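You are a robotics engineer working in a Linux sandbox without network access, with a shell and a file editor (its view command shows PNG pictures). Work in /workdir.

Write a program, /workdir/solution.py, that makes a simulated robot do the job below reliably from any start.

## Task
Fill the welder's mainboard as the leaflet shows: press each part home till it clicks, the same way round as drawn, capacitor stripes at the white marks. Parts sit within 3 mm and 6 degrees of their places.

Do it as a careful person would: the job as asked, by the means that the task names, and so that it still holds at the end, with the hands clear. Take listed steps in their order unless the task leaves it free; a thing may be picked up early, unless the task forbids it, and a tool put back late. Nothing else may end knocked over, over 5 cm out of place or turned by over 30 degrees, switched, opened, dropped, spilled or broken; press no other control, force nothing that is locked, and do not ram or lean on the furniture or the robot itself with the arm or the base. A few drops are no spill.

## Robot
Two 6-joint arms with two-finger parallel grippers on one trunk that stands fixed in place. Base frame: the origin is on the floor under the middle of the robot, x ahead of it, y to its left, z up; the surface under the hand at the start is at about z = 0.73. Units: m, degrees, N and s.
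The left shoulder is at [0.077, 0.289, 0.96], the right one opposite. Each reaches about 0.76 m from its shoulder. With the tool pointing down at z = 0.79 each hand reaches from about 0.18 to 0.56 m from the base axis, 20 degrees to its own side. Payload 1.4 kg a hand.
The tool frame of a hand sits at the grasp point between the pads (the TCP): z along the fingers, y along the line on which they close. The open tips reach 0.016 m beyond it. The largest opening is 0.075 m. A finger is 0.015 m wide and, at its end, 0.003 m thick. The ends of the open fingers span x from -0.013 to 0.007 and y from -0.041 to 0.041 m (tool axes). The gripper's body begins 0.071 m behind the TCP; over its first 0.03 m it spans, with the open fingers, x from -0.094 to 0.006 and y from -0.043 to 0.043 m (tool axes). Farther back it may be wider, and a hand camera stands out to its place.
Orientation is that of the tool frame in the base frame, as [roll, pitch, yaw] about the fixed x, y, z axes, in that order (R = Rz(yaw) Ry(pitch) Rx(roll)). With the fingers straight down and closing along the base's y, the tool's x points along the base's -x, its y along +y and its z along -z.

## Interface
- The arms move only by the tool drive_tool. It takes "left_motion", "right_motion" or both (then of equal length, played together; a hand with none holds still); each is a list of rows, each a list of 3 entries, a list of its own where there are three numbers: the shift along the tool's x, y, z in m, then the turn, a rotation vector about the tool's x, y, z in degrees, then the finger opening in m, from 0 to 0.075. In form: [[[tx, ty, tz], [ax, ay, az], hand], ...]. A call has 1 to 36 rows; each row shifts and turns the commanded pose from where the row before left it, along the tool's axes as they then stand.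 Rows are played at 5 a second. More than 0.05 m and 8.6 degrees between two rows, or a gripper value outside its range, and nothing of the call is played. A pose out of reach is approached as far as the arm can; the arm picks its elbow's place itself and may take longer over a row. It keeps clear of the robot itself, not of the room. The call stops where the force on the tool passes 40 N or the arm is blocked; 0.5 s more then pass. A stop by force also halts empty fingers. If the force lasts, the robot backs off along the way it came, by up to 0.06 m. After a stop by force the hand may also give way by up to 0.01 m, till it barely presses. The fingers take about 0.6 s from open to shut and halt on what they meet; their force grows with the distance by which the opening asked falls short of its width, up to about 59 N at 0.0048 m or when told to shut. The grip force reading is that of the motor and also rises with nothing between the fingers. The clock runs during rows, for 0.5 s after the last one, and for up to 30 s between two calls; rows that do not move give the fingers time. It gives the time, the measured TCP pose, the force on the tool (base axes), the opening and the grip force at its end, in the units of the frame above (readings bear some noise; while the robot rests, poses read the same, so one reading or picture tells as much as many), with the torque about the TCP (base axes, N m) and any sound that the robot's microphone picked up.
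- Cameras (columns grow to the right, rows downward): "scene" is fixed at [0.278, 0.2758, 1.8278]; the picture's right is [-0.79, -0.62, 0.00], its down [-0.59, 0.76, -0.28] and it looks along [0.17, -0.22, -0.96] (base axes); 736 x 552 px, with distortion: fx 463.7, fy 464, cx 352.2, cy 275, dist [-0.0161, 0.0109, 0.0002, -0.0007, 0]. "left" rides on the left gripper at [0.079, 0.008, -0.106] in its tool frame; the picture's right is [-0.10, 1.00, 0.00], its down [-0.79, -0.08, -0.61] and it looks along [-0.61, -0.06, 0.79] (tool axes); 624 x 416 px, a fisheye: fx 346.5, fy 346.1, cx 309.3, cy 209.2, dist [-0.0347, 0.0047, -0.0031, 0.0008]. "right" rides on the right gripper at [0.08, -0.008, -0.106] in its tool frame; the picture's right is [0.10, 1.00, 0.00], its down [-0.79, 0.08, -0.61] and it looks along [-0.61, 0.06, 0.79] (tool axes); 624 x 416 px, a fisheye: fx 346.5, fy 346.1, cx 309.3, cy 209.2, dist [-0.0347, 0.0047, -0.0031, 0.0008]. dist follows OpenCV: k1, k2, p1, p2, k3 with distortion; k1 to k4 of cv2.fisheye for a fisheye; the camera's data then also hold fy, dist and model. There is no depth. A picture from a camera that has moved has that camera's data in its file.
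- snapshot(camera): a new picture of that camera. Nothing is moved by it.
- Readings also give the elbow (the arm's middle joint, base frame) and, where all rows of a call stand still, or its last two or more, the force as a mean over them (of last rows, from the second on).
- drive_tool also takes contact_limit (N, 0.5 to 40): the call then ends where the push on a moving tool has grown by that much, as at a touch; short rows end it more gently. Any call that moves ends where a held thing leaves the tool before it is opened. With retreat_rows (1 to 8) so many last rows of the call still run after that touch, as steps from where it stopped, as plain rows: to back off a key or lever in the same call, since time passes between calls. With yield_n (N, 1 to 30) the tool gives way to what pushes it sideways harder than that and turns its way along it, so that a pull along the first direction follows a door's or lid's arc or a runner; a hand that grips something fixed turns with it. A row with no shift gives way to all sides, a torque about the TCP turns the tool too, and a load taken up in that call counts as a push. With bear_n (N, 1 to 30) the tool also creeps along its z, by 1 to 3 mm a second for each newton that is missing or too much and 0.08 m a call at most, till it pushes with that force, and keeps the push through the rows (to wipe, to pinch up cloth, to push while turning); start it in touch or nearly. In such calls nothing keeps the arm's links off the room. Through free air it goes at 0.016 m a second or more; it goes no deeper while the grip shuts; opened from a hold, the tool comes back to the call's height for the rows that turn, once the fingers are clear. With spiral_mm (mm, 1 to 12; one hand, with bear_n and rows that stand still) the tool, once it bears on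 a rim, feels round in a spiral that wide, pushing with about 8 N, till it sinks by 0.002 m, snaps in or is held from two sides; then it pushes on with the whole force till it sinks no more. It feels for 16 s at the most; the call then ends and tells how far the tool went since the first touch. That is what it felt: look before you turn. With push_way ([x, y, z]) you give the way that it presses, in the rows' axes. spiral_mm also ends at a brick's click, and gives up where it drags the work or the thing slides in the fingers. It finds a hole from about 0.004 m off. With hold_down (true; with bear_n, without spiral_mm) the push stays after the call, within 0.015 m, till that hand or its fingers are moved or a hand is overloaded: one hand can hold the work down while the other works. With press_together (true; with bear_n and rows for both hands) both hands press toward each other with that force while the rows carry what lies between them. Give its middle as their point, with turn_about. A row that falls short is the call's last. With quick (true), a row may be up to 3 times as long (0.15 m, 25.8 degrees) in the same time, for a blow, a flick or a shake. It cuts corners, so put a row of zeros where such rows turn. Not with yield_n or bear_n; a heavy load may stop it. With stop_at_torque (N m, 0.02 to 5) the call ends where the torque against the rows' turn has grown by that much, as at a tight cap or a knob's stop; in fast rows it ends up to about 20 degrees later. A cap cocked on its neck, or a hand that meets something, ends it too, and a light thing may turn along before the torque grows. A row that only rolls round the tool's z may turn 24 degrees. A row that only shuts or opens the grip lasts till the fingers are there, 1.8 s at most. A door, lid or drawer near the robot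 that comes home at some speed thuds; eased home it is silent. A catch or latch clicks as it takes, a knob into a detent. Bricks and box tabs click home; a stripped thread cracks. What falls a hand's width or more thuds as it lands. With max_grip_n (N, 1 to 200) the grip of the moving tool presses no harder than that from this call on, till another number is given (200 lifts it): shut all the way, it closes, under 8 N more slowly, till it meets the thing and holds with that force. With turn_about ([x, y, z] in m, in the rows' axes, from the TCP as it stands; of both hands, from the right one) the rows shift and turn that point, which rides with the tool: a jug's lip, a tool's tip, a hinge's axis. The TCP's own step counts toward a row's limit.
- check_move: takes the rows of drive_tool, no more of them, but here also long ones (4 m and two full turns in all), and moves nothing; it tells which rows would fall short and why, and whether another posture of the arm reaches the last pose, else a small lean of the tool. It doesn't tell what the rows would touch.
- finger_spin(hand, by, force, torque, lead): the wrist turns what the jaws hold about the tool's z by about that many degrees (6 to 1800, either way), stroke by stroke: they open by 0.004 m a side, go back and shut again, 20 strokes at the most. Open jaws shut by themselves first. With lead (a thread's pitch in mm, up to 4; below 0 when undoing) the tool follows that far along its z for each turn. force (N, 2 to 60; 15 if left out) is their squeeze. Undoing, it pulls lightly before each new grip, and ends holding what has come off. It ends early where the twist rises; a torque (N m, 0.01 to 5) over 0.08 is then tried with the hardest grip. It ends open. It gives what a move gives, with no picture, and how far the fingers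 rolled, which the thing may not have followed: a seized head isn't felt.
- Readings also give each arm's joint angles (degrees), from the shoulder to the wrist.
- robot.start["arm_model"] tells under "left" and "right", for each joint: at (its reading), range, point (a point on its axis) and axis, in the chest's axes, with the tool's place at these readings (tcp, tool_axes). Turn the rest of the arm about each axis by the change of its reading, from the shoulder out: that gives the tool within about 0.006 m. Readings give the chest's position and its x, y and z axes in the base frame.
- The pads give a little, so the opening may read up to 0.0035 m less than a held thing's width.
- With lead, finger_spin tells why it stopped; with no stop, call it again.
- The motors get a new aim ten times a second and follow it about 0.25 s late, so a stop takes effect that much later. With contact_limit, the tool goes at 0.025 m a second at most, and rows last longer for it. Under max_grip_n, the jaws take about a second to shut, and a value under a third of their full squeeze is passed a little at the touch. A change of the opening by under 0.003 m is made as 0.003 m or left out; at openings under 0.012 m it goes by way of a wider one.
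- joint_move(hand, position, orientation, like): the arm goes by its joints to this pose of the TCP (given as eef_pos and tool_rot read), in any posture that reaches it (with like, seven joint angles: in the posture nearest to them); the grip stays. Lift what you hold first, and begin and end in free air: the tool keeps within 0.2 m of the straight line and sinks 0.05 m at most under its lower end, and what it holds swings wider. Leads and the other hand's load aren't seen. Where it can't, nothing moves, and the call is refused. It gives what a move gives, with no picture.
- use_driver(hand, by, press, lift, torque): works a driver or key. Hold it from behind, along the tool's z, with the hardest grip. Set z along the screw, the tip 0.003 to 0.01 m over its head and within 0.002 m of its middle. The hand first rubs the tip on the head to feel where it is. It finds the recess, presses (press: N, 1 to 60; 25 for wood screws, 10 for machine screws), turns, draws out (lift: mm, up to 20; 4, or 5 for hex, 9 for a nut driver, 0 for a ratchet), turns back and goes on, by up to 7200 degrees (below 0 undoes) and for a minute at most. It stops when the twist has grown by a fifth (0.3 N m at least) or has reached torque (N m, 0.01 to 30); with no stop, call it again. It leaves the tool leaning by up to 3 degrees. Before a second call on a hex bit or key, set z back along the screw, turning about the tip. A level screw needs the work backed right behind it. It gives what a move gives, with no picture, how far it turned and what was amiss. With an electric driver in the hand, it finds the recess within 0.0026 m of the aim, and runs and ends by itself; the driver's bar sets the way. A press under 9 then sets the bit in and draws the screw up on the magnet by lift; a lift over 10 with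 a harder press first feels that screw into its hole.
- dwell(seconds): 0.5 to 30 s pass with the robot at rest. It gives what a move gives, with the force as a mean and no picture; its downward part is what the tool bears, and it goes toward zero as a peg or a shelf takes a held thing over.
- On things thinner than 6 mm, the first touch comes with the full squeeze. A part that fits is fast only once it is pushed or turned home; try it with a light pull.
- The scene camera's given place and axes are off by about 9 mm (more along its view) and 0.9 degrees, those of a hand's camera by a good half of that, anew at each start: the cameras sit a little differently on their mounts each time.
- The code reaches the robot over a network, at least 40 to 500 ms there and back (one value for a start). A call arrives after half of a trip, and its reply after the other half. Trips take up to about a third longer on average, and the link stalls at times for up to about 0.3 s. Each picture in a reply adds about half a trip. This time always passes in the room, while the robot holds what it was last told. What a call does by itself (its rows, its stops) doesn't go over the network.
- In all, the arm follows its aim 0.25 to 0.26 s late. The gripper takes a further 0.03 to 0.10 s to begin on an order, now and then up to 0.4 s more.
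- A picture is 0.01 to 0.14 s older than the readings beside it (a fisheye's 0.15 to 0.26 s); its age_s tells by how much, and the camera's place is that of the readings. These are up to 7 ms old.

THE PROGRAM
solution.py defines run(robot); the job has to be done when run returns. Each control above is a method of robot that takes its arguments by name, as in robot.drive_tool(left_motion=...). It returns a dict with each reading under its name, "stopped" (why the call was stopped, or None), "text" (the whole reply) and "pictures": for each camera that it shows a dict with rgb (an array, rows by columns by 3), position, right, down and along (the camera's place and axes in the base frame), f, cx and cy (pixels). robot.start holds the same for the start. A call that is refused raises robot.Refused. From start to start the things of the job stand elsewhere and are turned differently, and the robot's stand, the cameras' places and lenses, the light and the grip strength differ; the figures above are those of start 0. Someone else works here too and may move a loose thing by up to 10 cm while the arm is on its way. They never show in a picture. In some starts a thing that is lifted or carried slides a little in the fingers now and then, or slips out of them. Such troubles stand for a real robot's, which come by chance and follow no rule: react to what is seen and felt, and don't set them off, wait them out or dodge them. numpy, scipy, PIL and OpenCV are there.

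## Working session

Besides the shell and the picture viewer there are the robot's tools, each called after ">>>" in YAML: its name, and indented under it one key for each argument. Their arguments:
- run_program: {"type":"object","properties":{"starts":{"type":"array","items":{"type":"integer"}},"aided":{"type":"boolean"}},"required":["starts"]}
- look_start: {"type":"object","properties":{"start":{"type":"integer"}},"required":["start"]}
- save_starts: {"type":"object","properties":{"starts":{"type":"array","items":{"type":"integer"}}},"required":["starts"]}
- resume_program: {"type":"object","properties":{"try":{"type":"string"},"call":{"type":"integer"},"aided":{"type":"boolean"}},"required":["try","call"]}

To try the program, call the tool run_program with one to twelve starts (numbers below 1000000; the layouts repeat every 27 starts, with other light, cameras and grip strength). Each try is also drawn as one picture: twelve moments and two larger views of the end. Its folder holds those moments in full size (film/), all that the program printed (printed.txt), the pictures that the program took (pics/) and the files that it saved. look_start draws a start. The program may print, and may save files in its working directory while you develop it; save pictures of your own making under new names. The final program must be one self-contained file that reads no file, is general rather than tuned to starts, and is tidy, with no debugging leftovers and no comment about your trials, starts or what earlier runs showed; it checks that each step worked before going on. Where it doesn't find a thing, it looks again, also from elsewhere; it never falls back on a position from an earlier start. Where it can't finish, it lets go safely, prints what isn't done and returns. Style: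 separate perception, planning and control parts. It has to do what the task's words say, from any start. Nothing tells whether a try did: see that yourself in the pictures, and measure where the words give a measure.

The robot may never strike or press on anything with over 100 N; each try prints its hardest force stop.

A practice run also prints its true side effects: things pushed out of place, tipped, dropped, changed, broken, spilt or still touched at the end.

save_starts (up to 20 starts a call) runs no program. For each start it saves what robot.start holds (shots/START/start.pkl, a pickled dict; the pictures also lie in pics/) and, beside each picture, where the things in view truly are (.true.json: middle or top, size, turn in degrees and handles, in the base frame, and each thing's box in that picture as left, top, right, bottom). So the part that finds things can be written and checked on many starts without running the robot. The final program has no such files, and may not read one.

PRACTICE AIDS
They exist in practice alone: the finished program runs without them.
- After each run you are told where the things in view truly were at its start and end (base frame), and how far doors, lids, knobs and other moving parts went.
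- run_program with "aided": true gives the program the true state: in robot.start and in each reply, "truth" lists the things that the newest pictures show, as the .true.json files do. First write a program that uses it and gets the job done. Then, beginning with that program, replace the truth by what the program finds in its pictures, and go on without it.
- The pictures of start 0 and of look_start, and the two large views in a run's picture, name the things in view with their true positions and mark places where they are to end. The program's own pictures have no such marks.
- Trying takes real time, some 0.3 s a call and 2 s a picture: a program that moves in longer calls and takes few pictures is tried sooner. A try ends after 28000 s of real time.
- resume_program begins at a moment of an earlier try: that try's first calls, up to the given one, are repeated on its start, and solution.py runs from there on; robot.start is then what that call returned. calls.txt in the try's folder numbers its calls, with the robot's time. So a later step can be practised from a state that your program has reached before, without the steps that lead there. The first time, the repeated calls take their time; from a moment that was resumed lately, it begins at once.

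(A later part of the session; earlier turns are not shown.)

```bash
cd /workdir/dev; cat mk.sh; cat final.sh; cat dv.py; wc -l src/*
```

```text
#!/bin/bash
# usage: mk.sh [extra files]  -> dev build of solution.py
cd /workdir/dev; cat src/*.py "$@" log.py > ../solution.py; python3 -m py_compile ../solution.py
#!/bin/bash
cd /workdir/dev; cat src/*.py | grep -v '#dev$' > ../solution.py; python3 -m py_compile ../solution.py


_fill = Job.fill
def _limited(self, place):
    if _N[0] > 1250:
        return False
    return _fill(self, place)
Job.fill = _limited
ROUNDS = 9
   125 src/a_geometry.py
    93 src/b0_solids.py
   245 src/b1_shapes.py
   260 src/c0_render.py
   389 src/c1_view.py
   131 src/d_kinematics.py
   324 src/e_planning.py
   248 src/f_control.py
   462 src/g_job.py
  2277 total
```

```bash
cd /workdir/dev; cat src/g_job.py
```

```text
# --------------------------------------------------------------------- Job

TRAVEL, APPROACH, CREEP = 35 * MM, 12 * MM, 4 * MM
# Tool poses on the left side, as x, y, z, yaw and tilt.
PARKED = (0.32, 0.46, 0.96, 0, 0)
BOARD_VIEWS = ((0.36, 0.2, 0.96, -22, 14), (0.5, 0.1, 0.92, 0, 15))
TABLE_VIEWS = ((0.5, 0.3, 0.94, 0, 8), (0.49, 0.47, 0.94, 0, 8), (0.33, 0.46, 0.95, 0, 0), (0.34, 0.27, 0.95, 0, 0))
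OTHER_VIEWS = ((0.33, 0.08, 0.95, 0, 0), (0.46, 0.05, 0.94, 0, 5), (0.43, 0.2, 0.95, -25, 8), (0.42, 0.38, 0.96, 25, 5))
AIM_LEEWAY = np.array([1.2 * MM, 1.2 * MM, 2.5 * MM, 1.3 * DEG, 1.3 * DEG, 0.6 * DEG])
GRASP_LEEWAY = np.array([1.8 * MM, 1.8 * MM, 1.3 * MM, 2 * DEG, 2 * DEG, 2 * DEG])
# How far from its corner, along and across, a part may seem to be when it is truly there.
CORNER_LEEWAY = np.array([2.5, 5.0]) * MM
# Newtons down and toward the corner, and degrees of pitch, as a part is pressed home.
PRESSES = ((13, 1, 0), (19, 0, 0), (25, 0, 0), (30, 0, 0), (26, 0, -4), (28, 0, 8), (30, 0, -4))
ROUNDS = 14


def station(hand, view):
    x, y, z, yaw, tilt = view
    return tool_pose((x, SIDES[hand] * y, z), SIDES[hand] * yaw * DEG, tilt * DEG)


def pinched(kind, grip):
    """The nearest pose in the tool's frame in which a part lies squarely between the pads."""
    along = grip[:3, 2 if kind.round else np.argmax(np.abs(grip[1, :3]))]
    wanted = along * ([1, 0, 1] if kind.round else [0, 1, 0])
    rotation = turn(np.cross(along, wanted / np.linalg.norm(wanted))) @ grip[:3, :3]
    return pose(apply(grip, kind.middle) * [1, 0, 1] - rotation @ kind.middle, rotation)


class Dropped(Exception):
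    """The part has left the fingers."""


class Worker:
    """One arm with its camera, and the part that it holds.

    taken is that part's pose in the tool's frame as it was grasped or has slid to since; grip, as it was last seen.
    """

    def __init__(self, robot, planner, hand):
        self.hand, self.planner, self.calibration, self.scene = hand, planner, planner.calibration, planner.scene
        self.arm = Arm(robot, hand, self.calibration)
        self.eye = Eye(robot, self.arm)
        self.kind = self.grip = self.taken = None
        self.like = ""  #dev

    def carry_level(self):
        return (TABLE if self.scene.board is None else self.scene.table()) + BOARD_HEIGHT + CARRY_HEIGHT

    def rise(self):
        """Straight up, till the fingers and what they hold are above everything."""
        arm = self.arm
        for _ in range(3):
            tool = arm.tool()
            lowest = apply(self.part(), self.kind.outline)[:, 2].min() if self.kind else tool[2, 3] - 16 * MM
            if lowest < self.carry_level() - 10 * MM:
                with contextlib.suppress(Halted):
                    arm.glide((shifted(tool, UP * (self.carry_level() - lowest)), APPROACH))
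        arm.correction = HERE
        arm.regain_step()

    def cross(self, goal, *legs):
        """Move the tool over everything to a goal; a wide turn goes by the middle of the two postures."""
        arm, way = self.arm, [goal]
        self.rise()
        if angle_between(arm.tool(), goal) > 60 * DEG:
            middle = arm.tool((arm.links + self.planner.posture(self.hand, goal)[0]) / 2)
            way.insert(0, at_height(middle, max(arm.tool()[2, 3], goal[2, 3]) + 15 * MM))
        self.check_hold()
        arm.glide(*[(stage, TRAVEL) for stage in way], *legs)
        self.check_hold()

    def travel(self, spot):
        """Go to a station; False if the arm is stopped on the way."""
        try:
            self.cross(station(self.hand, spot))
        except Halted:
            return False
        return True

    def survey(self, spots):
        """Look from these stations, to place the board and the parts."""
        arm, eye, scene = self.arm, self.eye, self.scene
        self.rise()
        arm.jaw = 0
        for spot in filter(self.travel, spots):
            view = eye.look()
            if spot == BOARD_VIEWS[0]:
                eye.settle_mount(view)
                view.hold(arm.tool(), eye.mount)
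            if self.calibration.board is None:
                scene.board = view.guess_board()
            self.sight_board(view, view.fit_board(scene, rough=True))
            if self.calibration.board is not None and spot not in BOARD_VIEWS:
                Search(view, scene).run()

    def sight_board(self, view, fit):
        """Learn the arm's errors from the board's fit in a view."""
        seen = inverse(view.mount) @ fit.frame
        if fit.likeness > 0.55 and self.calibration.sight(self.hand, self.arm.links, seen, fit.information):
            self.scene.move_board(self.calibration.board)
            view.hold(self.arm.tool(), view.mount)

    def approach(self, pick):
        """Go over a part and look; False if things have changed since the plan was made."""
        scene, item = self.scene, pick.item
        self.rise()
        self.arm.jaw = WIDEST
        lookout = self.planner.lookout(pick)
        self.cross(at_height(lookout, self.carry_level() + 16 * MM), (lookout, APPROACH))
        view = self.eye.look()
        self.sight_board(view, view.fit_board(scene))
        before = item.frame
        new = Search(view, scene).run()
        say("look", item in scene.loose, item.frame is not before, [(i.kind.name, i.frame[:3, 3].round(3)) for i in new], mmdeg(pose_error(before, item.frame)), round(float(item.likeness), 2))  #dev
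        return (item in scene.loose and np.linalg.norm(item.frame[:3, 3] - before[:3, 3]) < 12 * MM
                and all(np.linalg.norm(other.centre() - item.centre()) > 0.12 for other in new))

    def close_in(self, pick, height):
        """Bring the open fingers to this height over their grasp, by sight; False if they don't get there."""
        arm, item, grasp = self.arm, pick.item, pick.grasp
        item.frame = item.squared()
        goal = shifted(item.frame @ grasp.tool, UP * height)
        arm.glide((shifted(goal, UP * 4 * MM), 8 * MM))
        flat = grasp.tips < 3 * MM
        if flat and not height:
            # The fingers end at the table, so a light touch tells its height.
            arm.creep(shifted(goal, -6 * MM * UP))
            item.frame = at_height(item.frame, arm.tool()[2, 3] - grasp.tool[2, 3] + grasp.tips)
        view = self.eye.look()
        prior = spread((3, 3, 0.3 if flat else 2), (0.5, 0.5, 2))
        fit = view.fit_item(item, view.scenery(self.scene, item), prior, reach=14)
        note("down", kind=item.kind.name, frame=fit.frame, height=height)  #dev
        say("down", mmdeg(pose_error(arm.tool(), goal)), mmdeg(pose_error(item.frame, fit.frame)), round(float(fit.likeness), 2))  #dev
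        if fit.likeness < 0.4:
            return False
        item.frame = upright(fit.frame[:3, 3], yaw_of(fit.frame))
        goal = shifted(item.frame @ grasp.tool, UP * height)
        for _ in range(4):
            if not arm.steer(goal, GRASP_LEEWAY * [1, 1, 6 if height else 1, 1, 1, 1]):
                break
        return np.linalg.norm(pose_error(arm.tool(), goal)[:2 if height else 3]) < 5 * MM

    def pick(self, plan):
        """Take hold of a part that the hand has approached; False if the fingers don't get it."""
        arm, item, grasp = self.arm, plan.pick.item, plan.pick.grasp
        opening = grasp.width + 2 * plan.pick.gap
        arm.jaw = min(opening, WIDEST)
        above = item.kind.size[2] + 22 * MM - grasp.tool[2, 3]
        if not (self.close_in(plan.pick, above) and self.close_in(plan.pick, 0)):
            return False
        grip = inverse(arm.tool()) @ item.frame
        arm.set_jaw(0)
        say("shut", round(arm.opening / MM, 1), round(grasp.width / MM, 1), mmdeg(pose_error(arm.tool(), item.frame @ grasp.tool)))  #dev
        if not (grasp.width - 5 * MM if plan.place else 2 * MM) < arm.opening < grasp.width + 3 * MM:
            arm.set_jaw(opening)
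            return False
        self.scene.loose.remove(item)
        arm.sounds.clear()
        self.kind = item.kind
        self.grip = self.taken = pinched(item.kind, grip)
        note("taken", kind=item.kind.name, taken=self.taken)  #dev
        return True

    def clicked(self):
        return self.arm.sounds[-1:] == ["snap"]

    def check_hold(self):
        if self.kind and self.arm.opening < 2 * MM:
            raise Dropped

    def part(self):
        return self.arm.tool() @ self.grip

    def move_part(self, goal, pace):
        self.arm.glide((goal @ inverse(self.grip), pace))
        self.check_hold()

    def carry(self, goal):
        self.cross(at_height(goal, self.carry_level()) @ inverse(self.grip))

    def let_go(self, opening):
        if self.kind:
            self.scene.sought = Item(self.kind, self.part())
        self.kind = self.grip = self.taken = None
        with contextlib.suppress(Halted):
            self.arm.set_jaw(opening)
        self.rise()

    def set_down(self, plan):
        """Stand the held part on the table; one that is rolled on the way has to be looked for afterwards."""
        arm, release = self.arm, plan.pick.release
        rolled = release is not plan.pick.grasp
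        if rolled:
            self.kind, self.grip = release.kind, inverse(release.tool)
        self.carry(plan.spot)
        if not rolled:
            self.find_held(self.eye.look())
        with contextlib.suppress(Halted):
            self.move_part(shifted(plan.spot, UP * 14 * MM), APPROACH)
            for _ in range(2):
                arm.steer(shifted(plan.spot, UP * 10 * MM) @ inverse(self.grip), 1.5 * GRASP_LEEWAY)
            arm.creep(shifted(plan.spot, -3 * MM * UP) @ inverse(self.grip))
            arm.bear(self.grip[:3, 3], -4 * UP, -UP, rows=3)
            arm.relax()
        self.check_hold()
        part = self.part()
        say("set down", mmdeg(pose_error(plan.spot, part)), self.like, arm.reply[self.hand + "_force"])  #dev
        if not rolled:
            frame = upright((*part[:2, 3], self.scene.table()), yaw_of(part))
            self.scene.loose.append(Item(self.kind, frame, plan.pick.item.stray))
        self.let_go(release.width + 2 * plan.drop.gap)

    def observe(self, learn=False):
        """Find the held part and the board in a new picture, and correct the arm's pose; False without the board."""
        arm, scene = self.arm, self.scene
        self.check_hold()
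        view = self.eye.look()
        held = [Body(self.kind.pieces, view.mount @ self.grip)]
        board = view.fit_board(scene, extra=held)
        if board.likeness < 0.45:
            board = max(board, view.fit_board(scene, True, held), key=lambda fit: fit.likeness)
        if board.likeness > 0.35:
            arm.correction = HERE
            if learn:
                self.sight_board(view, board)
            arm.correction = scene.board @ inverse(board.frame) @ view.mount @ inverse(arm.tool())
        view.hold(arm.tool(), view.mount)
        self.find_held(view)
        note("observe", kind=KINDS.index(self.kind), part=view.mount @ self.grip, board=board.frame, filled=[LEAFLET.index(p) for p in scene.filled], grip=self.taken, sboard=scene.board)  #dev
        self.like = f"b{board.likeness:.2f} " + self.like  #dev
        return board.likeness > 0.35

    def find_held(self, view):
        fit, slid = view.find_held(self.kind, self.taken, self.scene)
        self.grip = inverse(view.mount) @ fit.frame
        self.like = f"p{fit.likeness:.2f} {step_between(self.taken, self.grip)[2] / MM:.1f}" + f" SLIP {mmdeg(step_between(self.taken, self.grip))}" * slid  #dev
        if slid:
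            self.taken = pinched(self.kind, self.grip)

    def seat_error(self, place, point=np.zeros(3)):
        """How far a point of the held part is from where it belongs, in the board's axes."""
        return apply(inverse(self.scene.board @ place.seat) @ self.part(), point) - point

    def report(self, tag, place, entry):  #dev
        say(tag.ljust(6), (self.seat_error(place, entry.corner) / MM).round(1), (step_between(self.scene.board @ place.seat, self.part())[3:] / DEG).round(1), self.like, "SNAP" * self.clicked(), f"F{self.arm.reply[self.hand + '_force'][2]}" * (tag[0] == "F"))  #dev
        self.like = ""  #dev

    def touch_down(self, place, entry):
        """Set the part's low corner down inside the socket; False if the board isn't seen."""
        arm, goal = self.arm, self.scene.board @ place.seat @ entry.frame
        for height, pace in ((20 * MM, APPROACH), (8 * MM, CREEP)):
            self.move_part(shifted(goal, UP * height + [2 * MM, 0, 0]), pace)
            seen = self.observe()
            self.report("hover", place, entry)  #dev
        if not seen:
            return False
        for _ in range(5):
            if not arm.nudge(self.grip, goal, 5 * MM, AIM_LEEWAY):
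                break
        self.report("aim", place, entry)  #dev
        corner = apply(self.grip, entry.corner)
        arm.lower(corner, self.part()[2, 3] - goal[2, 3] + 2 * MM)
        arm.bear(corner, -2.5 * UP, -UP, rows=2)
        self.report("touch", place, entry)  #dev
        return True

    def sweep(self, place, entry):
        """Slide the part's low corner along both walls into the socket's corner; False if it isn't there."""
        arm, seat = self.arm, self.scene.board @ place.seat
        ways = [seat[:3, axis] * entry.sweep[axis] for axis in (1, 0) if entry.sweep[axis]]
        if not ways or self.clicked():
            return True
        for force in (4, 6.5):
            for way in ways:
                goal = shifted(arm.tool(), way * (way @ seat[:3, :3] @ entry.short))
                push = force * way + 1.5 * (sum(ways) - way) * (way is not ways[0]) - 2.5 * UP
                arm.bear(apply(self.grip, entry.corner), push, way - 0.5 * UP, goal)
            self.observe()
            self.report("sweep", place, entry)  #dev
            beyond = (self.seat_error(place, entry.corner) * entry.sweep)[:2] / CORNER_LEEWAY
            if beyond.min() > -0.7 or beyond.max() > 1:
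                break
        return beyond.max() < 1 and beyond.min() > -1.5

    def press(self, place, entry):
        """Right the part in its corner and press it home, harder and harder and at last rocking, till it clicks."""
        arm, seat, foot = self.arm, self.scene.board @ place.seat, self.grip[:3, 3]
        aside = seat[:3, :3] @ entry.sweep
        righted = turned(self.part(), entry.corner, pose_error(self.part(), seat)[3:])
        arm.bear(foot, -6 * UP + 2.5 * aside, -UP, righted @ inverse(self.grip), rows=8)
        self.report("F6", place, entry)  #dev
        for force, share, pitch in PRESSES:
            if self.clicked() or np.abs(self.seat_error(place)[:2]).max() > (7 + 0.4 * force) * MM:
                break
            self.check_hold()
            rocked = turned(arm.tool(), foot, seat[:3, 0] * pitch * DEG)
            with contextlib.suppress(Halted):
                arm.bear(foot, -force * UP + share * aside, -UP, rocked if pitch else None)
            self.report(f"F{force:.0f}", place, entry)  #dev
        arm.relax()

    def seat(self, place, entry):
        """One try at a socket; a part that springs out again is pressed once more."""
        with contextlib.suppress(Halted):
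            if self.touch_down(place, entry) and self.sweep(place, entry):
                self.press(place, entry)
        with contextlib.suppress(Halted):
            if self.arm.sounds[-2:] == ["snap", "pop"]:
                self.press(place, entry)
        return self.clicked()

    def insert(self, plan):
        """Bring the held part home and let go of it; False if it is still in the hand."""
        place, taken = plan.place, self.taken
        self.carry(self.scene.board @ place.seat)
        for attempt in range(len(ENTRIES)):
            self.observe(learn=not attempt)
            slid = step_between(taken, self.taken)
            if np.linalg.norm(slid[:3]) > 8 * MM or np.linalg.norm(slid[3:]) > 8 * DEG:
                say("regrasp", self.like)  #dev
                break
            if self.seat(place, Entry(place.kind, plan.side, attempt)):
                say("RESULT", place.label, attempt)  #dev
                self.let_go(plan.pick.grasp.width + 2 * plan.drop.gap)
                if not self.clicked():
                    raise Dropped
                self.scene.filled.append(place)
                return True
            self.observe()  #dev
            self.report("end", place, Entry(place.kind, plan.side, attempt))  #dev
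            self.rise()
        return False


class Job:
    """The whole task: which hand does what, and what is tried after a mishap."""

    def __init__(self, robot):
        self.robot, self.scene = robot, Scene()
        self.planner = Planner(Calibration({hand: Chain(robot.start, hand) for hand in SIDES}), self.scene)
        self.workers = {hand: Worker(robot, self.planner, hand) for hand in SIDES}
        self.active = None

    def park(self):
        if self.active:
            self.active.travel(PARKED)

    def use(self, hand):
        """Only one arm at a time is over the table; a stop of one resets the command of the other."""
        worker = self.workers[hand]
        if worker is not self.active:
            self.park()
            self.active, worker.arm.in_step = worker, False
        return worker

    def begin(self):
        """Survey the table; False if the board isn't found."""
        for hand, worker in self.workers.items():
            worker.arm.jump(worker.arm.reach(station(hand, PARKED))[0])
        for spots in (BOARD_VIEWS + TABLE_VIEWS, OTHER_VIEWS + BOARD_VIEWS + TABLE_VIEWS):
            for hand in reversed(SIDES):
                self.use(hand).survey(spots)
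            say("missing", {kind.name: self.scene.missing(kind) for kind in KINDS if self.scene.missing(kind)})  #dev
            note("layout", board=self.scene.board, loose=[(KINDS.index(i.kind), i.frame) for i in self.scene.loose])  #dev
            if self.planner.calibration.board is not None:
                return True
        return False

    def search(self, kinds):
        """Look round, first where the part in work was last, till all parts of these kinds are found."""
        last = self.scene.sought.frame[:2, 3]
        for hand in sorted(SIDES, key=lambda hand: -SIDES[hand] * last[1]):
            ahead = last * [1, SIDES[hand]] - [0.08, 0]
            for spot in sorted(TABLE_VIEWS + OTHER_VIEWS, key=lambda spot: np.linalg.norm(spot[:2] - ahead)):
                if all(self.scene.missing(kind) <= 0 for kind in kinds):
                    return
                self.use(hand).survey([spot])
                say("search", hand, spot, [(i.kind.name, i.frame[:3, 3].round(3), round(yaw_of(i.frame) / DEG), round(float(i.likeness), 2)) for i in self.scene.loose if i.stray])  #dev

    def choose(self, place):
        """The next plan for this place; if there is none, the parts round about are looked at afresh."""
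        scene = self.scene
        self.search([place.kind])
        plan = self.planner.plan(place)
        for item in scene.items(place.kind) if plan is None else ():
            scene.sought = item
            scene.loose = [other for other in scene.loose if np.linalg.norm(other.centre() - item.centre()) > 0.15]
            self.search(KINDS)
        return plan or self.planner.plan(place) or self.planner.clearing(place)

    def carry_out(self, plan):
        """Follow a plan; True if it ends with the part home."""
        worker = self.use(plan.pick.hand)
        self.scene.sought = plan.pick.item
        if not worker.approach(plan.pick):
            return False
        self.planner.failed.append(plan.pick)
        if not worker.pick(plan):
            return False
        if plan.place is None:
            self.planner.failed.pop()
            worker.set_down(plan)
        elif worker.insert(plan):
            return True
        else:
            say("RESULT", plan.place.label, "put back")  #dev
            worker.set_down(self.planner.put_back(plan))
        return False

    def free_hand(self, plan):
        """After a mishap: stand what the hand still holds on the table, open it and lift it."""
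        worker = self.workers[plan.pick.hand]
        if worker.kind:
            with contextlib.suppress(Dropped, Halted):
                worker.check_hold()
                worker.set_down(self.planner.put_back(plan) if plan.place else plan)
        worker.let_go(max(worker.arm.jaw, plan.pick.grasp.width + 2 * plan.pick.gap))

    def fill(self, place):
        """Bring a part into this place; False if that fails in every round."""
        scene, idle = self.scene, 0
        if place.kind is COVER and scene.filled != LEAFLET[:LEAFLET.index(place)]:
            return False
        self.planner.failed.clear()
        scene.sought = Item(place.kind, scene.board)
        for _ in range(ROUNDS):
            plan = self.choose(place)
            if plan is None:
                say("RESULT", place.label, "no plan")  #dev
                idle += 1
                if idle == 2:
                    break
                continue
            say("PLAN", place.label, plan.pick.hand, "tilt", round(tilt_of(plan.pick.grasp.tool) / DEG), "side", plan.side, "cost", round(plan.cost, 1), plan.pick.item.frame[:3, 3].round(3), "" if plan.place else f"DETOUR {plan.pick.item.kind.name} h{heading_of(plan.pick.item.frame @ plan.pick.grasp.tool) / DEG:.0f} -> {plan.pick.release.kind.name} {plan.spot[:2, 3].round(2)} h{heading_of(plan.spot @ plan.pick.release.tool) / DEG:.0f} t{tilt_of(plan.pick.release.tool) / DEG:.0f}")  #dev
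            try:
                if self.carry_out(plan):
                    return True
            except (Dropped, Halted, self.robot.Refused):
                say("RESULT", place.label, "mishap", _tb.format_exc().split("\n")[-2])  #dev
                self.free_hand(plan)
            except Exception:
                self.free_hand(plan)
                raise
        return False


def run(robot):
    job = Job(robot)
    try:
        if job.begin():
            for place in LEAFLET:
                job.fill(place)
        job.park()
    except Exception as error:
        print(_tb.format_exc())  #dev
        print(f"Stopped early: {error!r}")
    undone = [place.label for place in LEAFLET if place not in job.scene.filled]
    print("Not seated: " + ", ".join(undone) if undone else "All parts are seated.")
```

```bash
cd /workdir/dev; cat src/e_planning.py
```

```text
# ---------------------------------------------------------------- Planning

SIDES = {"left": 1, "right": -1}
WIDEST = 0.075
CARRY_HEIGHT = 68 * MM
# The hand's camera, in the tool frame, has to stay ahead of the robot's body.
HAND_CAMERA = np.array([0.08, 0, -0.106])
BODY_FRONT = 0.21
LEAFLET_STAND = (pose((0, 0.18, -BOARD_HEIGHT), turn([-12 * DEG, 0, 0])) @ pose((0, 0.02, 0.2)),
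                 np.array([0.33, 0.02, 0.2]), 0.0)
# Successive tries at a socket: by how many mm the part comes down short, along and across.
ENTRIES = ((3.5, 5.0), (4.5, 7.5), (2.5, 2.5))
ALL_ROUND = sorted(range(-150, 181, 30), key=abs)
# The arm is unsteady when its elbow is straighter than this.
ELBOW_SAFE = 33 * DEG


def bounds(frame, points):
    """The box round some points: its pose, half its size, and its edges' radius."""
    return frame @ pose((points.min(axis=0) + points.max(axis=0)) / 2), np.ptp(points, axis=0) / 2, 0.0


def part_box(kind, frame):
    return frame @ pose(kind.middle), kind.size / 2, kind.size[0] / 2 if kind.round else 0.0


class Obstacles:
    """Boxes round everything that stands on the table."""

    def __init__(self, scene, without=()):
        board = scene.board
        hulls = CRADLE.hulls + ([] if BARE_BOARD in without else BARE_BOARD.hulls)
        self.boxes = [(board @ LEAFLET_STAND[0], *LEAFLET_STAND[1:])]
        self.boxes += [bounds(board, triangles.reshape(-1, 3)) for triangles in hulls]
        self.boxes += [bounds(board @ place.frame, place.shape.outline) for place in LEAFLET if place not in without]
        self.boxes += [part_box(place.kind, board @ place.seat) for place in scene.filled if place not in without]
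        self.boxes += [part_box(item.kind, item.frame) for item in scene.loose if item not in without]

    def clearance(self, points):
        least, middle = 0.05, points.mean(axis=0)
        radius = np.linalg.norm(points - middle, axis=1).max()
        for frame, half, rounding in self.boxes:
            if np.linalg.norm(frame[:3, 3] - middle) < radius + np.linalg.norm(half) + least:
                beyond = np.abs(apply(inverse(frame), points)) - half + [rounding, rounding, 0]
                across = np.linalg.norm(np.maximum(beyond[:, :2], 0), axis=1) + np.minimum(beyond[:, :2].max(axis=1), 0)
                least = min(least, np.maximum(across - rounding, beyond[:, 2]).min())
        return least


class Grasp:
    """A way to hold a part: the tool's pose in the part's frame, and the width between the pads."""

    def __init__(self, kind, heading, tilt, tips=None):
        self.kind, self.tips = kind, kind.tips if tips is None else tips
        tool = tool_pose((0, 0, 0), heading, tilt)
        closing = tool[:3, 1]
        self.pinch = (kind.pinch + closing * (closing @ (kind.middle - kind.pinch))
                      + UP * max(self.tips + 5 * MM - kind.pinch[2], 0))
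        height = self.tips + 16 * MM * np.cos(tilt) + 6.5 * MM * abs(np.sin(tilt))
        self.tool = shifted(tool, self.pinch + tool[:3, 2] * (self.pinch[2] - height) / np.cos(tilt))
        self.width = kind.size[0] if kind.round else np.abs(closing) @ kind.size


class Roll:
    """The same hold once the part is rolled into another stance, but for a lean that it drops by itself."""

    def __init__(self, grasp, kind, lean):
        self.kind, self.width = kind, grasp.width
        tool = kind.attitude @ inverse(grasp.kind.attitude) @ grasp.tool
        self.tool = turned(tool, apply(inverse(grasp.tool), grasp.pinch), tool[:3, 1] * lean * np.sign(tilt_of(tool)))
        self.possible = abs(tool[2, 1]) < 0.15 and -47 * DEG < tilt_of(self.tool) < 52 * DEG


def plain_holds(kind):
    """Grasps to move a part by, each as (grasp, hold at the end, cost)."""
    headings = range(0, 360, 30 if kind.round else 90)
    heights = {kind.tips, max(kind.size[2] - 11 * MM, kind.tips)}
    for heading, tilt, tips in itertools.product(headings, (-30, -20, -10, 0, 10, 20, 30, 40, 45, 50), heights):
        grasp = Grasp(kind, heading * DEG, tilt * DEG, tips)
        if grasp.width < WIDEST - 10 * MM:
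            yield grasp, grasp, (tilt / 30) ** 2 + 2 * (tips > kind.tips) + (heading != 90)


def rolling_holds(kind):
    """Grasps to roll a toppled part a quarter turn toward upright."""
    targets = [stance for stance in kind.base.stances if stance.rolls == kind.rolls - 1]
    for heading, tilt, target in itertools.product(range(0, 360, 45 if kind.round else 90), (-40, -35, 40, 45), targets):
        grasp = Grasp(kind, heading * DEG, tilt * DEG)
        for lean in (0, 5, 10):
            roll = Roll(grasp, target, lean * DEG)
            if roll.possible:
                yield grasp, roll, (lean / 6) ** 2


class Entry:
    """A leaning pose over the seat, with one corner dipped in, short of the corner that it is swept into."""

    def __init__(self, kind, side, attempt=0):
        mating = kind.plug > 0
        self.side = side
        self.sweep = np.r_[mating * [side, 1], 0]
        self.short = self.sweep * np.r_[ENTRIES[attempt], 0] * MM * ([1, 0.4, 1] if kind is COVER else 1)
        low = -self.sweep if kind.hollow else self.sweep
        lean = mating * np.array(kind.lean) * DEG
        self.corner = low * np.r_[kind.plug, 0] / 2
        rotation = turn([-low[1] * lean[1], low[0] * lean[0], 0])
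        touch = self.corner - self.short + UP * (kind.rim - kind.home - mating.any() * MM)
        self.frame = pose(touch - rotation @ self.corner, rotation)


class Stop:
    """One end of a transfer: what it costs, and the gap to leave at each pad."""

    def __init__(self, cost=np.inf, gap=0.0):
        self.cost, self.gap = cost, gap


class Pick:
    """A hand's grasp on a part as it lies, and the hold in which it will set the part down."""

    def __init__(self, hand, item, grasp, stop, release=None):
        self.hand, self.item, self.grasp, self.release = hand, item, grasp, release or grasp
        self.cost, self.gap = stop.cost, stop.gap


class Plan:
    """How one hand takes one part to its place, or to a spot on the table."""

    def __init__(self, pick, drop, place=None, side=0, spot=None):
        self.pick, self.drop, self.place, self.side, self.spot = pick, drop, place, side, spot
        self.cost = pick.cost + drop.cost


def cheapest(options):
    return min((option for option in options if option and option.cost < np.inf),
               key=lambda option: option.cost, default=None)


class Planner:
    """Chooses grasps that suit both where a part lies and where it goes."""

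    def __init__(self, calibration, scene):
        self.calibration, self.scene = calibration, scene
        self.failed = []
        camera = Shape([block(75, 0, 50, 56, -128, -92, GREY)])
        self.skins = {}
        for hand in SIDES:
            gripper = Gripper(hand)
            self.skins[hand] = ({side: shape.skin(5 * MM) for side, shape in gripper.fingers.items()},
                                np.vstack([gripper.palm.skin(10 * MM), camera.skin(8 * MM)]))

    def hand_points(self, hand, tool, opening):
        fingers, body = self.skins[hand]
        return apply(tool, np.vstack([skin + [0, side * opening / 2, 0] for side, skin in fingers.items()] + [body]))

    def posture(self, hand, tool):
        """The joints for a tool pose, with the elbow up and the wrist unwound, and how far they miss it."""
        offset = tool[:2, 3] - self.calibration.chains[hand].points[0, :2]
        bearing = -np.arctan2(offset[1], offset[0])
        return self.calibration.reach(hand, tool, np.r_[bearing, np.radians([40, 75, 40, 90]), bearing])

    def strain(self, hand, tool):
        """How awkward a tool pose is for the arm; infinite if it is out of reach."""
        if SIDES[hand] * tool[1, 3] < -0.15:
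            return np.inf
        chain, (links, miss) = self.calibration.chains[hand], self.posture(hand, tool)
        ahead = apply(chain.forward(links), HAND_CAMERA)[0] - BODY_FRONT
        if miss > 0.5 * MM or ahead < 0 or links[ELBOW] < ELBOW_SAFE:
            return np.inf
        margin = np.minimum(links - chain.limits[0], chain.limits[1] - links) / DEG
        near_ends = np.maximum([8, 8, 32, 8, 8, 8] - margin, 0) / [3, 3, 7, 3, 3, 3]
        stretched = max(6 - (links[ELBOW] - ELBOW_SAFE) / DEG, 0)
        return (near_ends ** 2).sum() + stretched ** 2 + max(2.5 - ahead / (10 * MM), 0) ** 2

    def doubt(self, hand, grasp):
        """What has failed on this part makes the same grasp, and the same hand, dearer."""
        return sum(1.5 + 1.5 * np.allclose(pick.grasp.tool, grasp.tool) for pick in self.failed if pick.hand == hand)

    def lookout(self, pick):
        """A pose over a part from which the hand's camera sees it well."""
        tool = pick.item.frame @ pick.grasp.tool
        outward = (tool[:3, 3] - self.calibration.chains[pick.hand].points[0]) * [1, 1, 0]
        outward /= np.linalg.norm(outward)
        above = at_height(tool, pick.item.frame[2, 3] + 85 * MM)[:3, 3]
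        mild = np.clip(tilt_of(tool), -10 * DEG, 25 * DEG)
        options = [(tool_pose(above - back * MM * outward, heading_of(tool), tilt), back / 10 + 10 * abs(tilt - mild))
                   for back in (0, 20, 40, 60) for tilt in (mild, tilt_of(tool))]
        return min(options, key=lambda option: self.strain(pick.hand, option[0]) + option[1])[0]

    def stop(self, hand, grasp, frame, obstacles, widest, wanted, passing=()):
        """Rate a grasp on a part in this pose, and in those that it passes while held."""
        tool = frame @ grasp.tool
        others = [other @ grasp.tool for other in passing]
        cost = 0.0
        lifted = shifted(tool, UP * (self.scene.board[2, 3] + CARRY_HEIGHT - frame[2, 3]))
        for stage, weight in [(tool, 0.5), (lifted, 0.1)] + [(other, 0.5) for other in others]:
            cost += weight * self.strain(hand, stage)
            if cost == np.inf:
                return Stop()
        points = self.hand_points(hand, tool, grasp.width)
        if (points[:, 2] - 0.07 * np.linalg.norm(points - tool[:3, 3], axis=1)).min() < frame[2, 3] - 2 * MM:
            return Stop()
        gap = min(max(obstacles.clearance(points) / 2, 2 * MM), widest, (WIDEST - grasp.width) / 2)
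        room = min([gap, obstacles.clearance(self.hand_points(hand, tool, grasp.width + 2 * gap))]
                   + [obstacles.clearance(self.hand_points(hand, other, grasp.width)) for other in others])
        if room < 0.15 * wanted:
            return Stop()
        return Stop(cost + (5 * max(1 - room / wanted, 0)) ** 2 + 12 * (room < 0.4 * wanted), gap)

    def table_stop(self, hand, grasp, frame, obstacles):
        return self.stop(hand, grasp, frame, obstacles, 9 * MM, 6 * MM)

    def insertions(self, place):
        """Every hand, grasp and side by which a part can go into this place, with its rating."""
        kind, goal = place.kind, self.scene.board @ place.seat
        shared = [other for other in LEAFLET if set(other.label.split()) & set(place.label.split())]
        obstacles = Obstacles(self.scene, [BARE_BOARD] + shared + self.scene.on_table() + self.scene.items(kind))
        twists = (0, -15, 15, -30, 30, -45, 45) if kind.round else (0,)
        options = []
        for hand, twist, tilt in itertools.product(SIDES, twists, range(-5, 50, 5)):
            if SIDES[hand] * goal[1, 3] > -0.1:
                grasp = Grasp(kind, (90 + twist) * DEG, tilt * DEG)
                drops = {side: self.stop(hand, grasp, goal, obstacles, 4 * MM, 4 * MM, [goal @ Entry(kind, side).frame])
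                         for side in ((-1, 1) if kind.plug[0] else (0,))}
                side = min(drops, key=lambda side: drops[side].cost)
                drops[side].cost += ((tilt - (8 if kind is FUSE else 20)) / 14) ** 2 + (twist / 40) ** 2
                drops[side].cost += self.doubt(hand, grasp)
                if drops[side].cost < np.inf:
                    options.append((hand, grasp, side, drops[side]))
        return options

    def plan(self, place):
        """The best plan to bring a part to this place, or nearer to that; None if there is none."""
        items, insertions = self.scene.items(place.kind), self.insertions(place)
        fallen = [item for item in items if item not in self.scene.on_table()]
        standing = [item for item in items if not item.kind.rolls]
        for group in (fallen, standing, items):
            direct = cheapest(self.direct(item, place, insertions) for item in group if item in standing)
            if direct and direct.cost < min(drop.cost for *_, drop in insertions) + 9:
                return direct
            detour = cheapest(self.righting(item, place) if item.kind.rolls else self.detour(item, place, insertions)
                              for item in group)
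            if direct or detour:
                return detour if detour and (direct is None or detour.pick.cost < direct.pick.cost - 5) else direct
        return None

    def direct(self, item, place, insertions):
        obstacles = Obstacles(self.scene, [item])
        return cheapest(Plan(Pick(hand, item, grasp, self.table_stop(hand, grasp, item.frame, obstacles)), drop, place, side)
                        for hand, grasp, side, drop in insertions)

    def picks(self, item, holds, frame=None):
        """The best few of these holds on a part, as it lies or as it would lie in another pose."""
        obstacles, picks = Obstacles(self.scene, [item]), []
        for (grasp, release, cost), hand in itertools.product(holds, SIDES):
            stop = self.table_stop(hand, grasp, item.frame if frame is None else frame, obstacles)
            stop.cost += cost + self.doubt(hand, grasp)
            if stop.cost < np.inf:
                picks.append(Pick(hand, item, grasp, stop, release))
        return sorted(picks, key=lambda pick: pick.cost)[:8]

    def spots(self, item, place, swings):
        """Free spots on the table, the roomiest and nearest first, each turned by these degrees from the place."""
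        obstacles, goal = Obstacles(self.scene, [item]), self.scene.board @ place.seat
        around = np.c_[circle(0.5 * np.linalg.norm(item.kind.size[:2]), 12), np.zeros(12)]
        around = np.vstack([around, around + UP * BOARD_HEIGHT])
        grid = [np.array([x, y, self.scene.table()]) for x in np.arange(0.36, 0.6, 0.04) for y in row(23, 0.04)]
        room = [min(obstacles.clearance(around + point), 35 * MM) for point in grid]
        score = [np.linalg.norm(point - goal[:3, 3]) + 0.5 * np.linalg.norm(point - item.frame[:3, 3]) - 20 * gap
                 for point, gap in zip(grid, room)]
        return [upright(grid[index], yaw_of(goal) + swing * DEG)
                for index in np.argsort(score)[:60] if room[index] > 5 * MM for swing in swings]

    def handy_spots(self, item, place, insertions):
        """Those from which an upright part can go straight to its place."""
        obstacles = Obstacles(self.scene, [item])
        least = min((drop.cost for *_, drop in insertions), default=0)
        for spot in self.spots(item, place, (0, 25, -25, 50, -50)):
            if any(self.table_stop(hand, grasp, spot, obstacles).cost + drop.cost < least + 5
                   for hand, grasp, _, drop in insertions if drop.cost < least + 4):
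                yield spot

    def moving(self, picks, spots):
        """The best plan that takes a part by one of these picks to one of these spots."""
        if not picks:
            return None
        obstacles, best = Obstacles(self.scene, [picks[0].item]), None
        for count, spot in enumerate(spots):
            best = cheapest([best] + [Plan(pick, self.table_stop(pick.hand, pick.release, spot, obstacles), spot=spot)
                                      for pick in picks])
            if best and best.cost < picks[0].cost + 2 + count / 20:
                break
        return best

    def detour(self, item, place, insertions):
        """A plan that takes a part by any grasp, and stands it on a better spot."""
        picks = self.picks(item, plain_holds(item.kind))
        return (self.moving(picks, self.handy_spots(item, place, insertions))
                or self.moving(picks, self.spots(item, place, ALL_ROUND)))

    def righting(self, item, place):
        """A plan that rolls a toppled part toward upright, or first lays it where that can be done."""
        holds, spots = list(rolling_holds(item.kind)), self.spots(item, place, ALL_ROUND)
        plan = self.moving(self.picks(item, holds), spots)
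        if plan and plan.cost < 14:
            return plan
        handy = (spot for spot in spots if any(pick.cost < 4 + 3 * len(self.failed) for pick in self.picks(item, holds, spot)))
        return self.moving(self.picks(item, plain_holds(item.kind)), handy) or plan

    def clearing(self, place):
        """A plan that moves a neighbour away from a part that is hemmed in."""
        pairs = itertools.product(self.scene.items(place.kind), self.scene.loose)
        gaps = {other: np.linalg.norm(other.centre() - item.centre()) for item, other in pairs if other is not item}
        plans = (self.moving(self.picks(other, plain_holds(other.kind)), self.spots(other, place, ALL_ROUND))
                 for other in sorted(gaps, key=gaps.get) if gaps[other] < 0.1)
        return next(filter(None, plans), None)

    def put_back(self, plan):
        """A plan to stand the part that is in the hand on the table again."""
        pick = plan.pick
        return (self.moving([pick], self.handy_spots(pick.item, plan.place, self.insertions(plan.place)))
                or Plan(pick, pick, spot=pick.item.frame))
```

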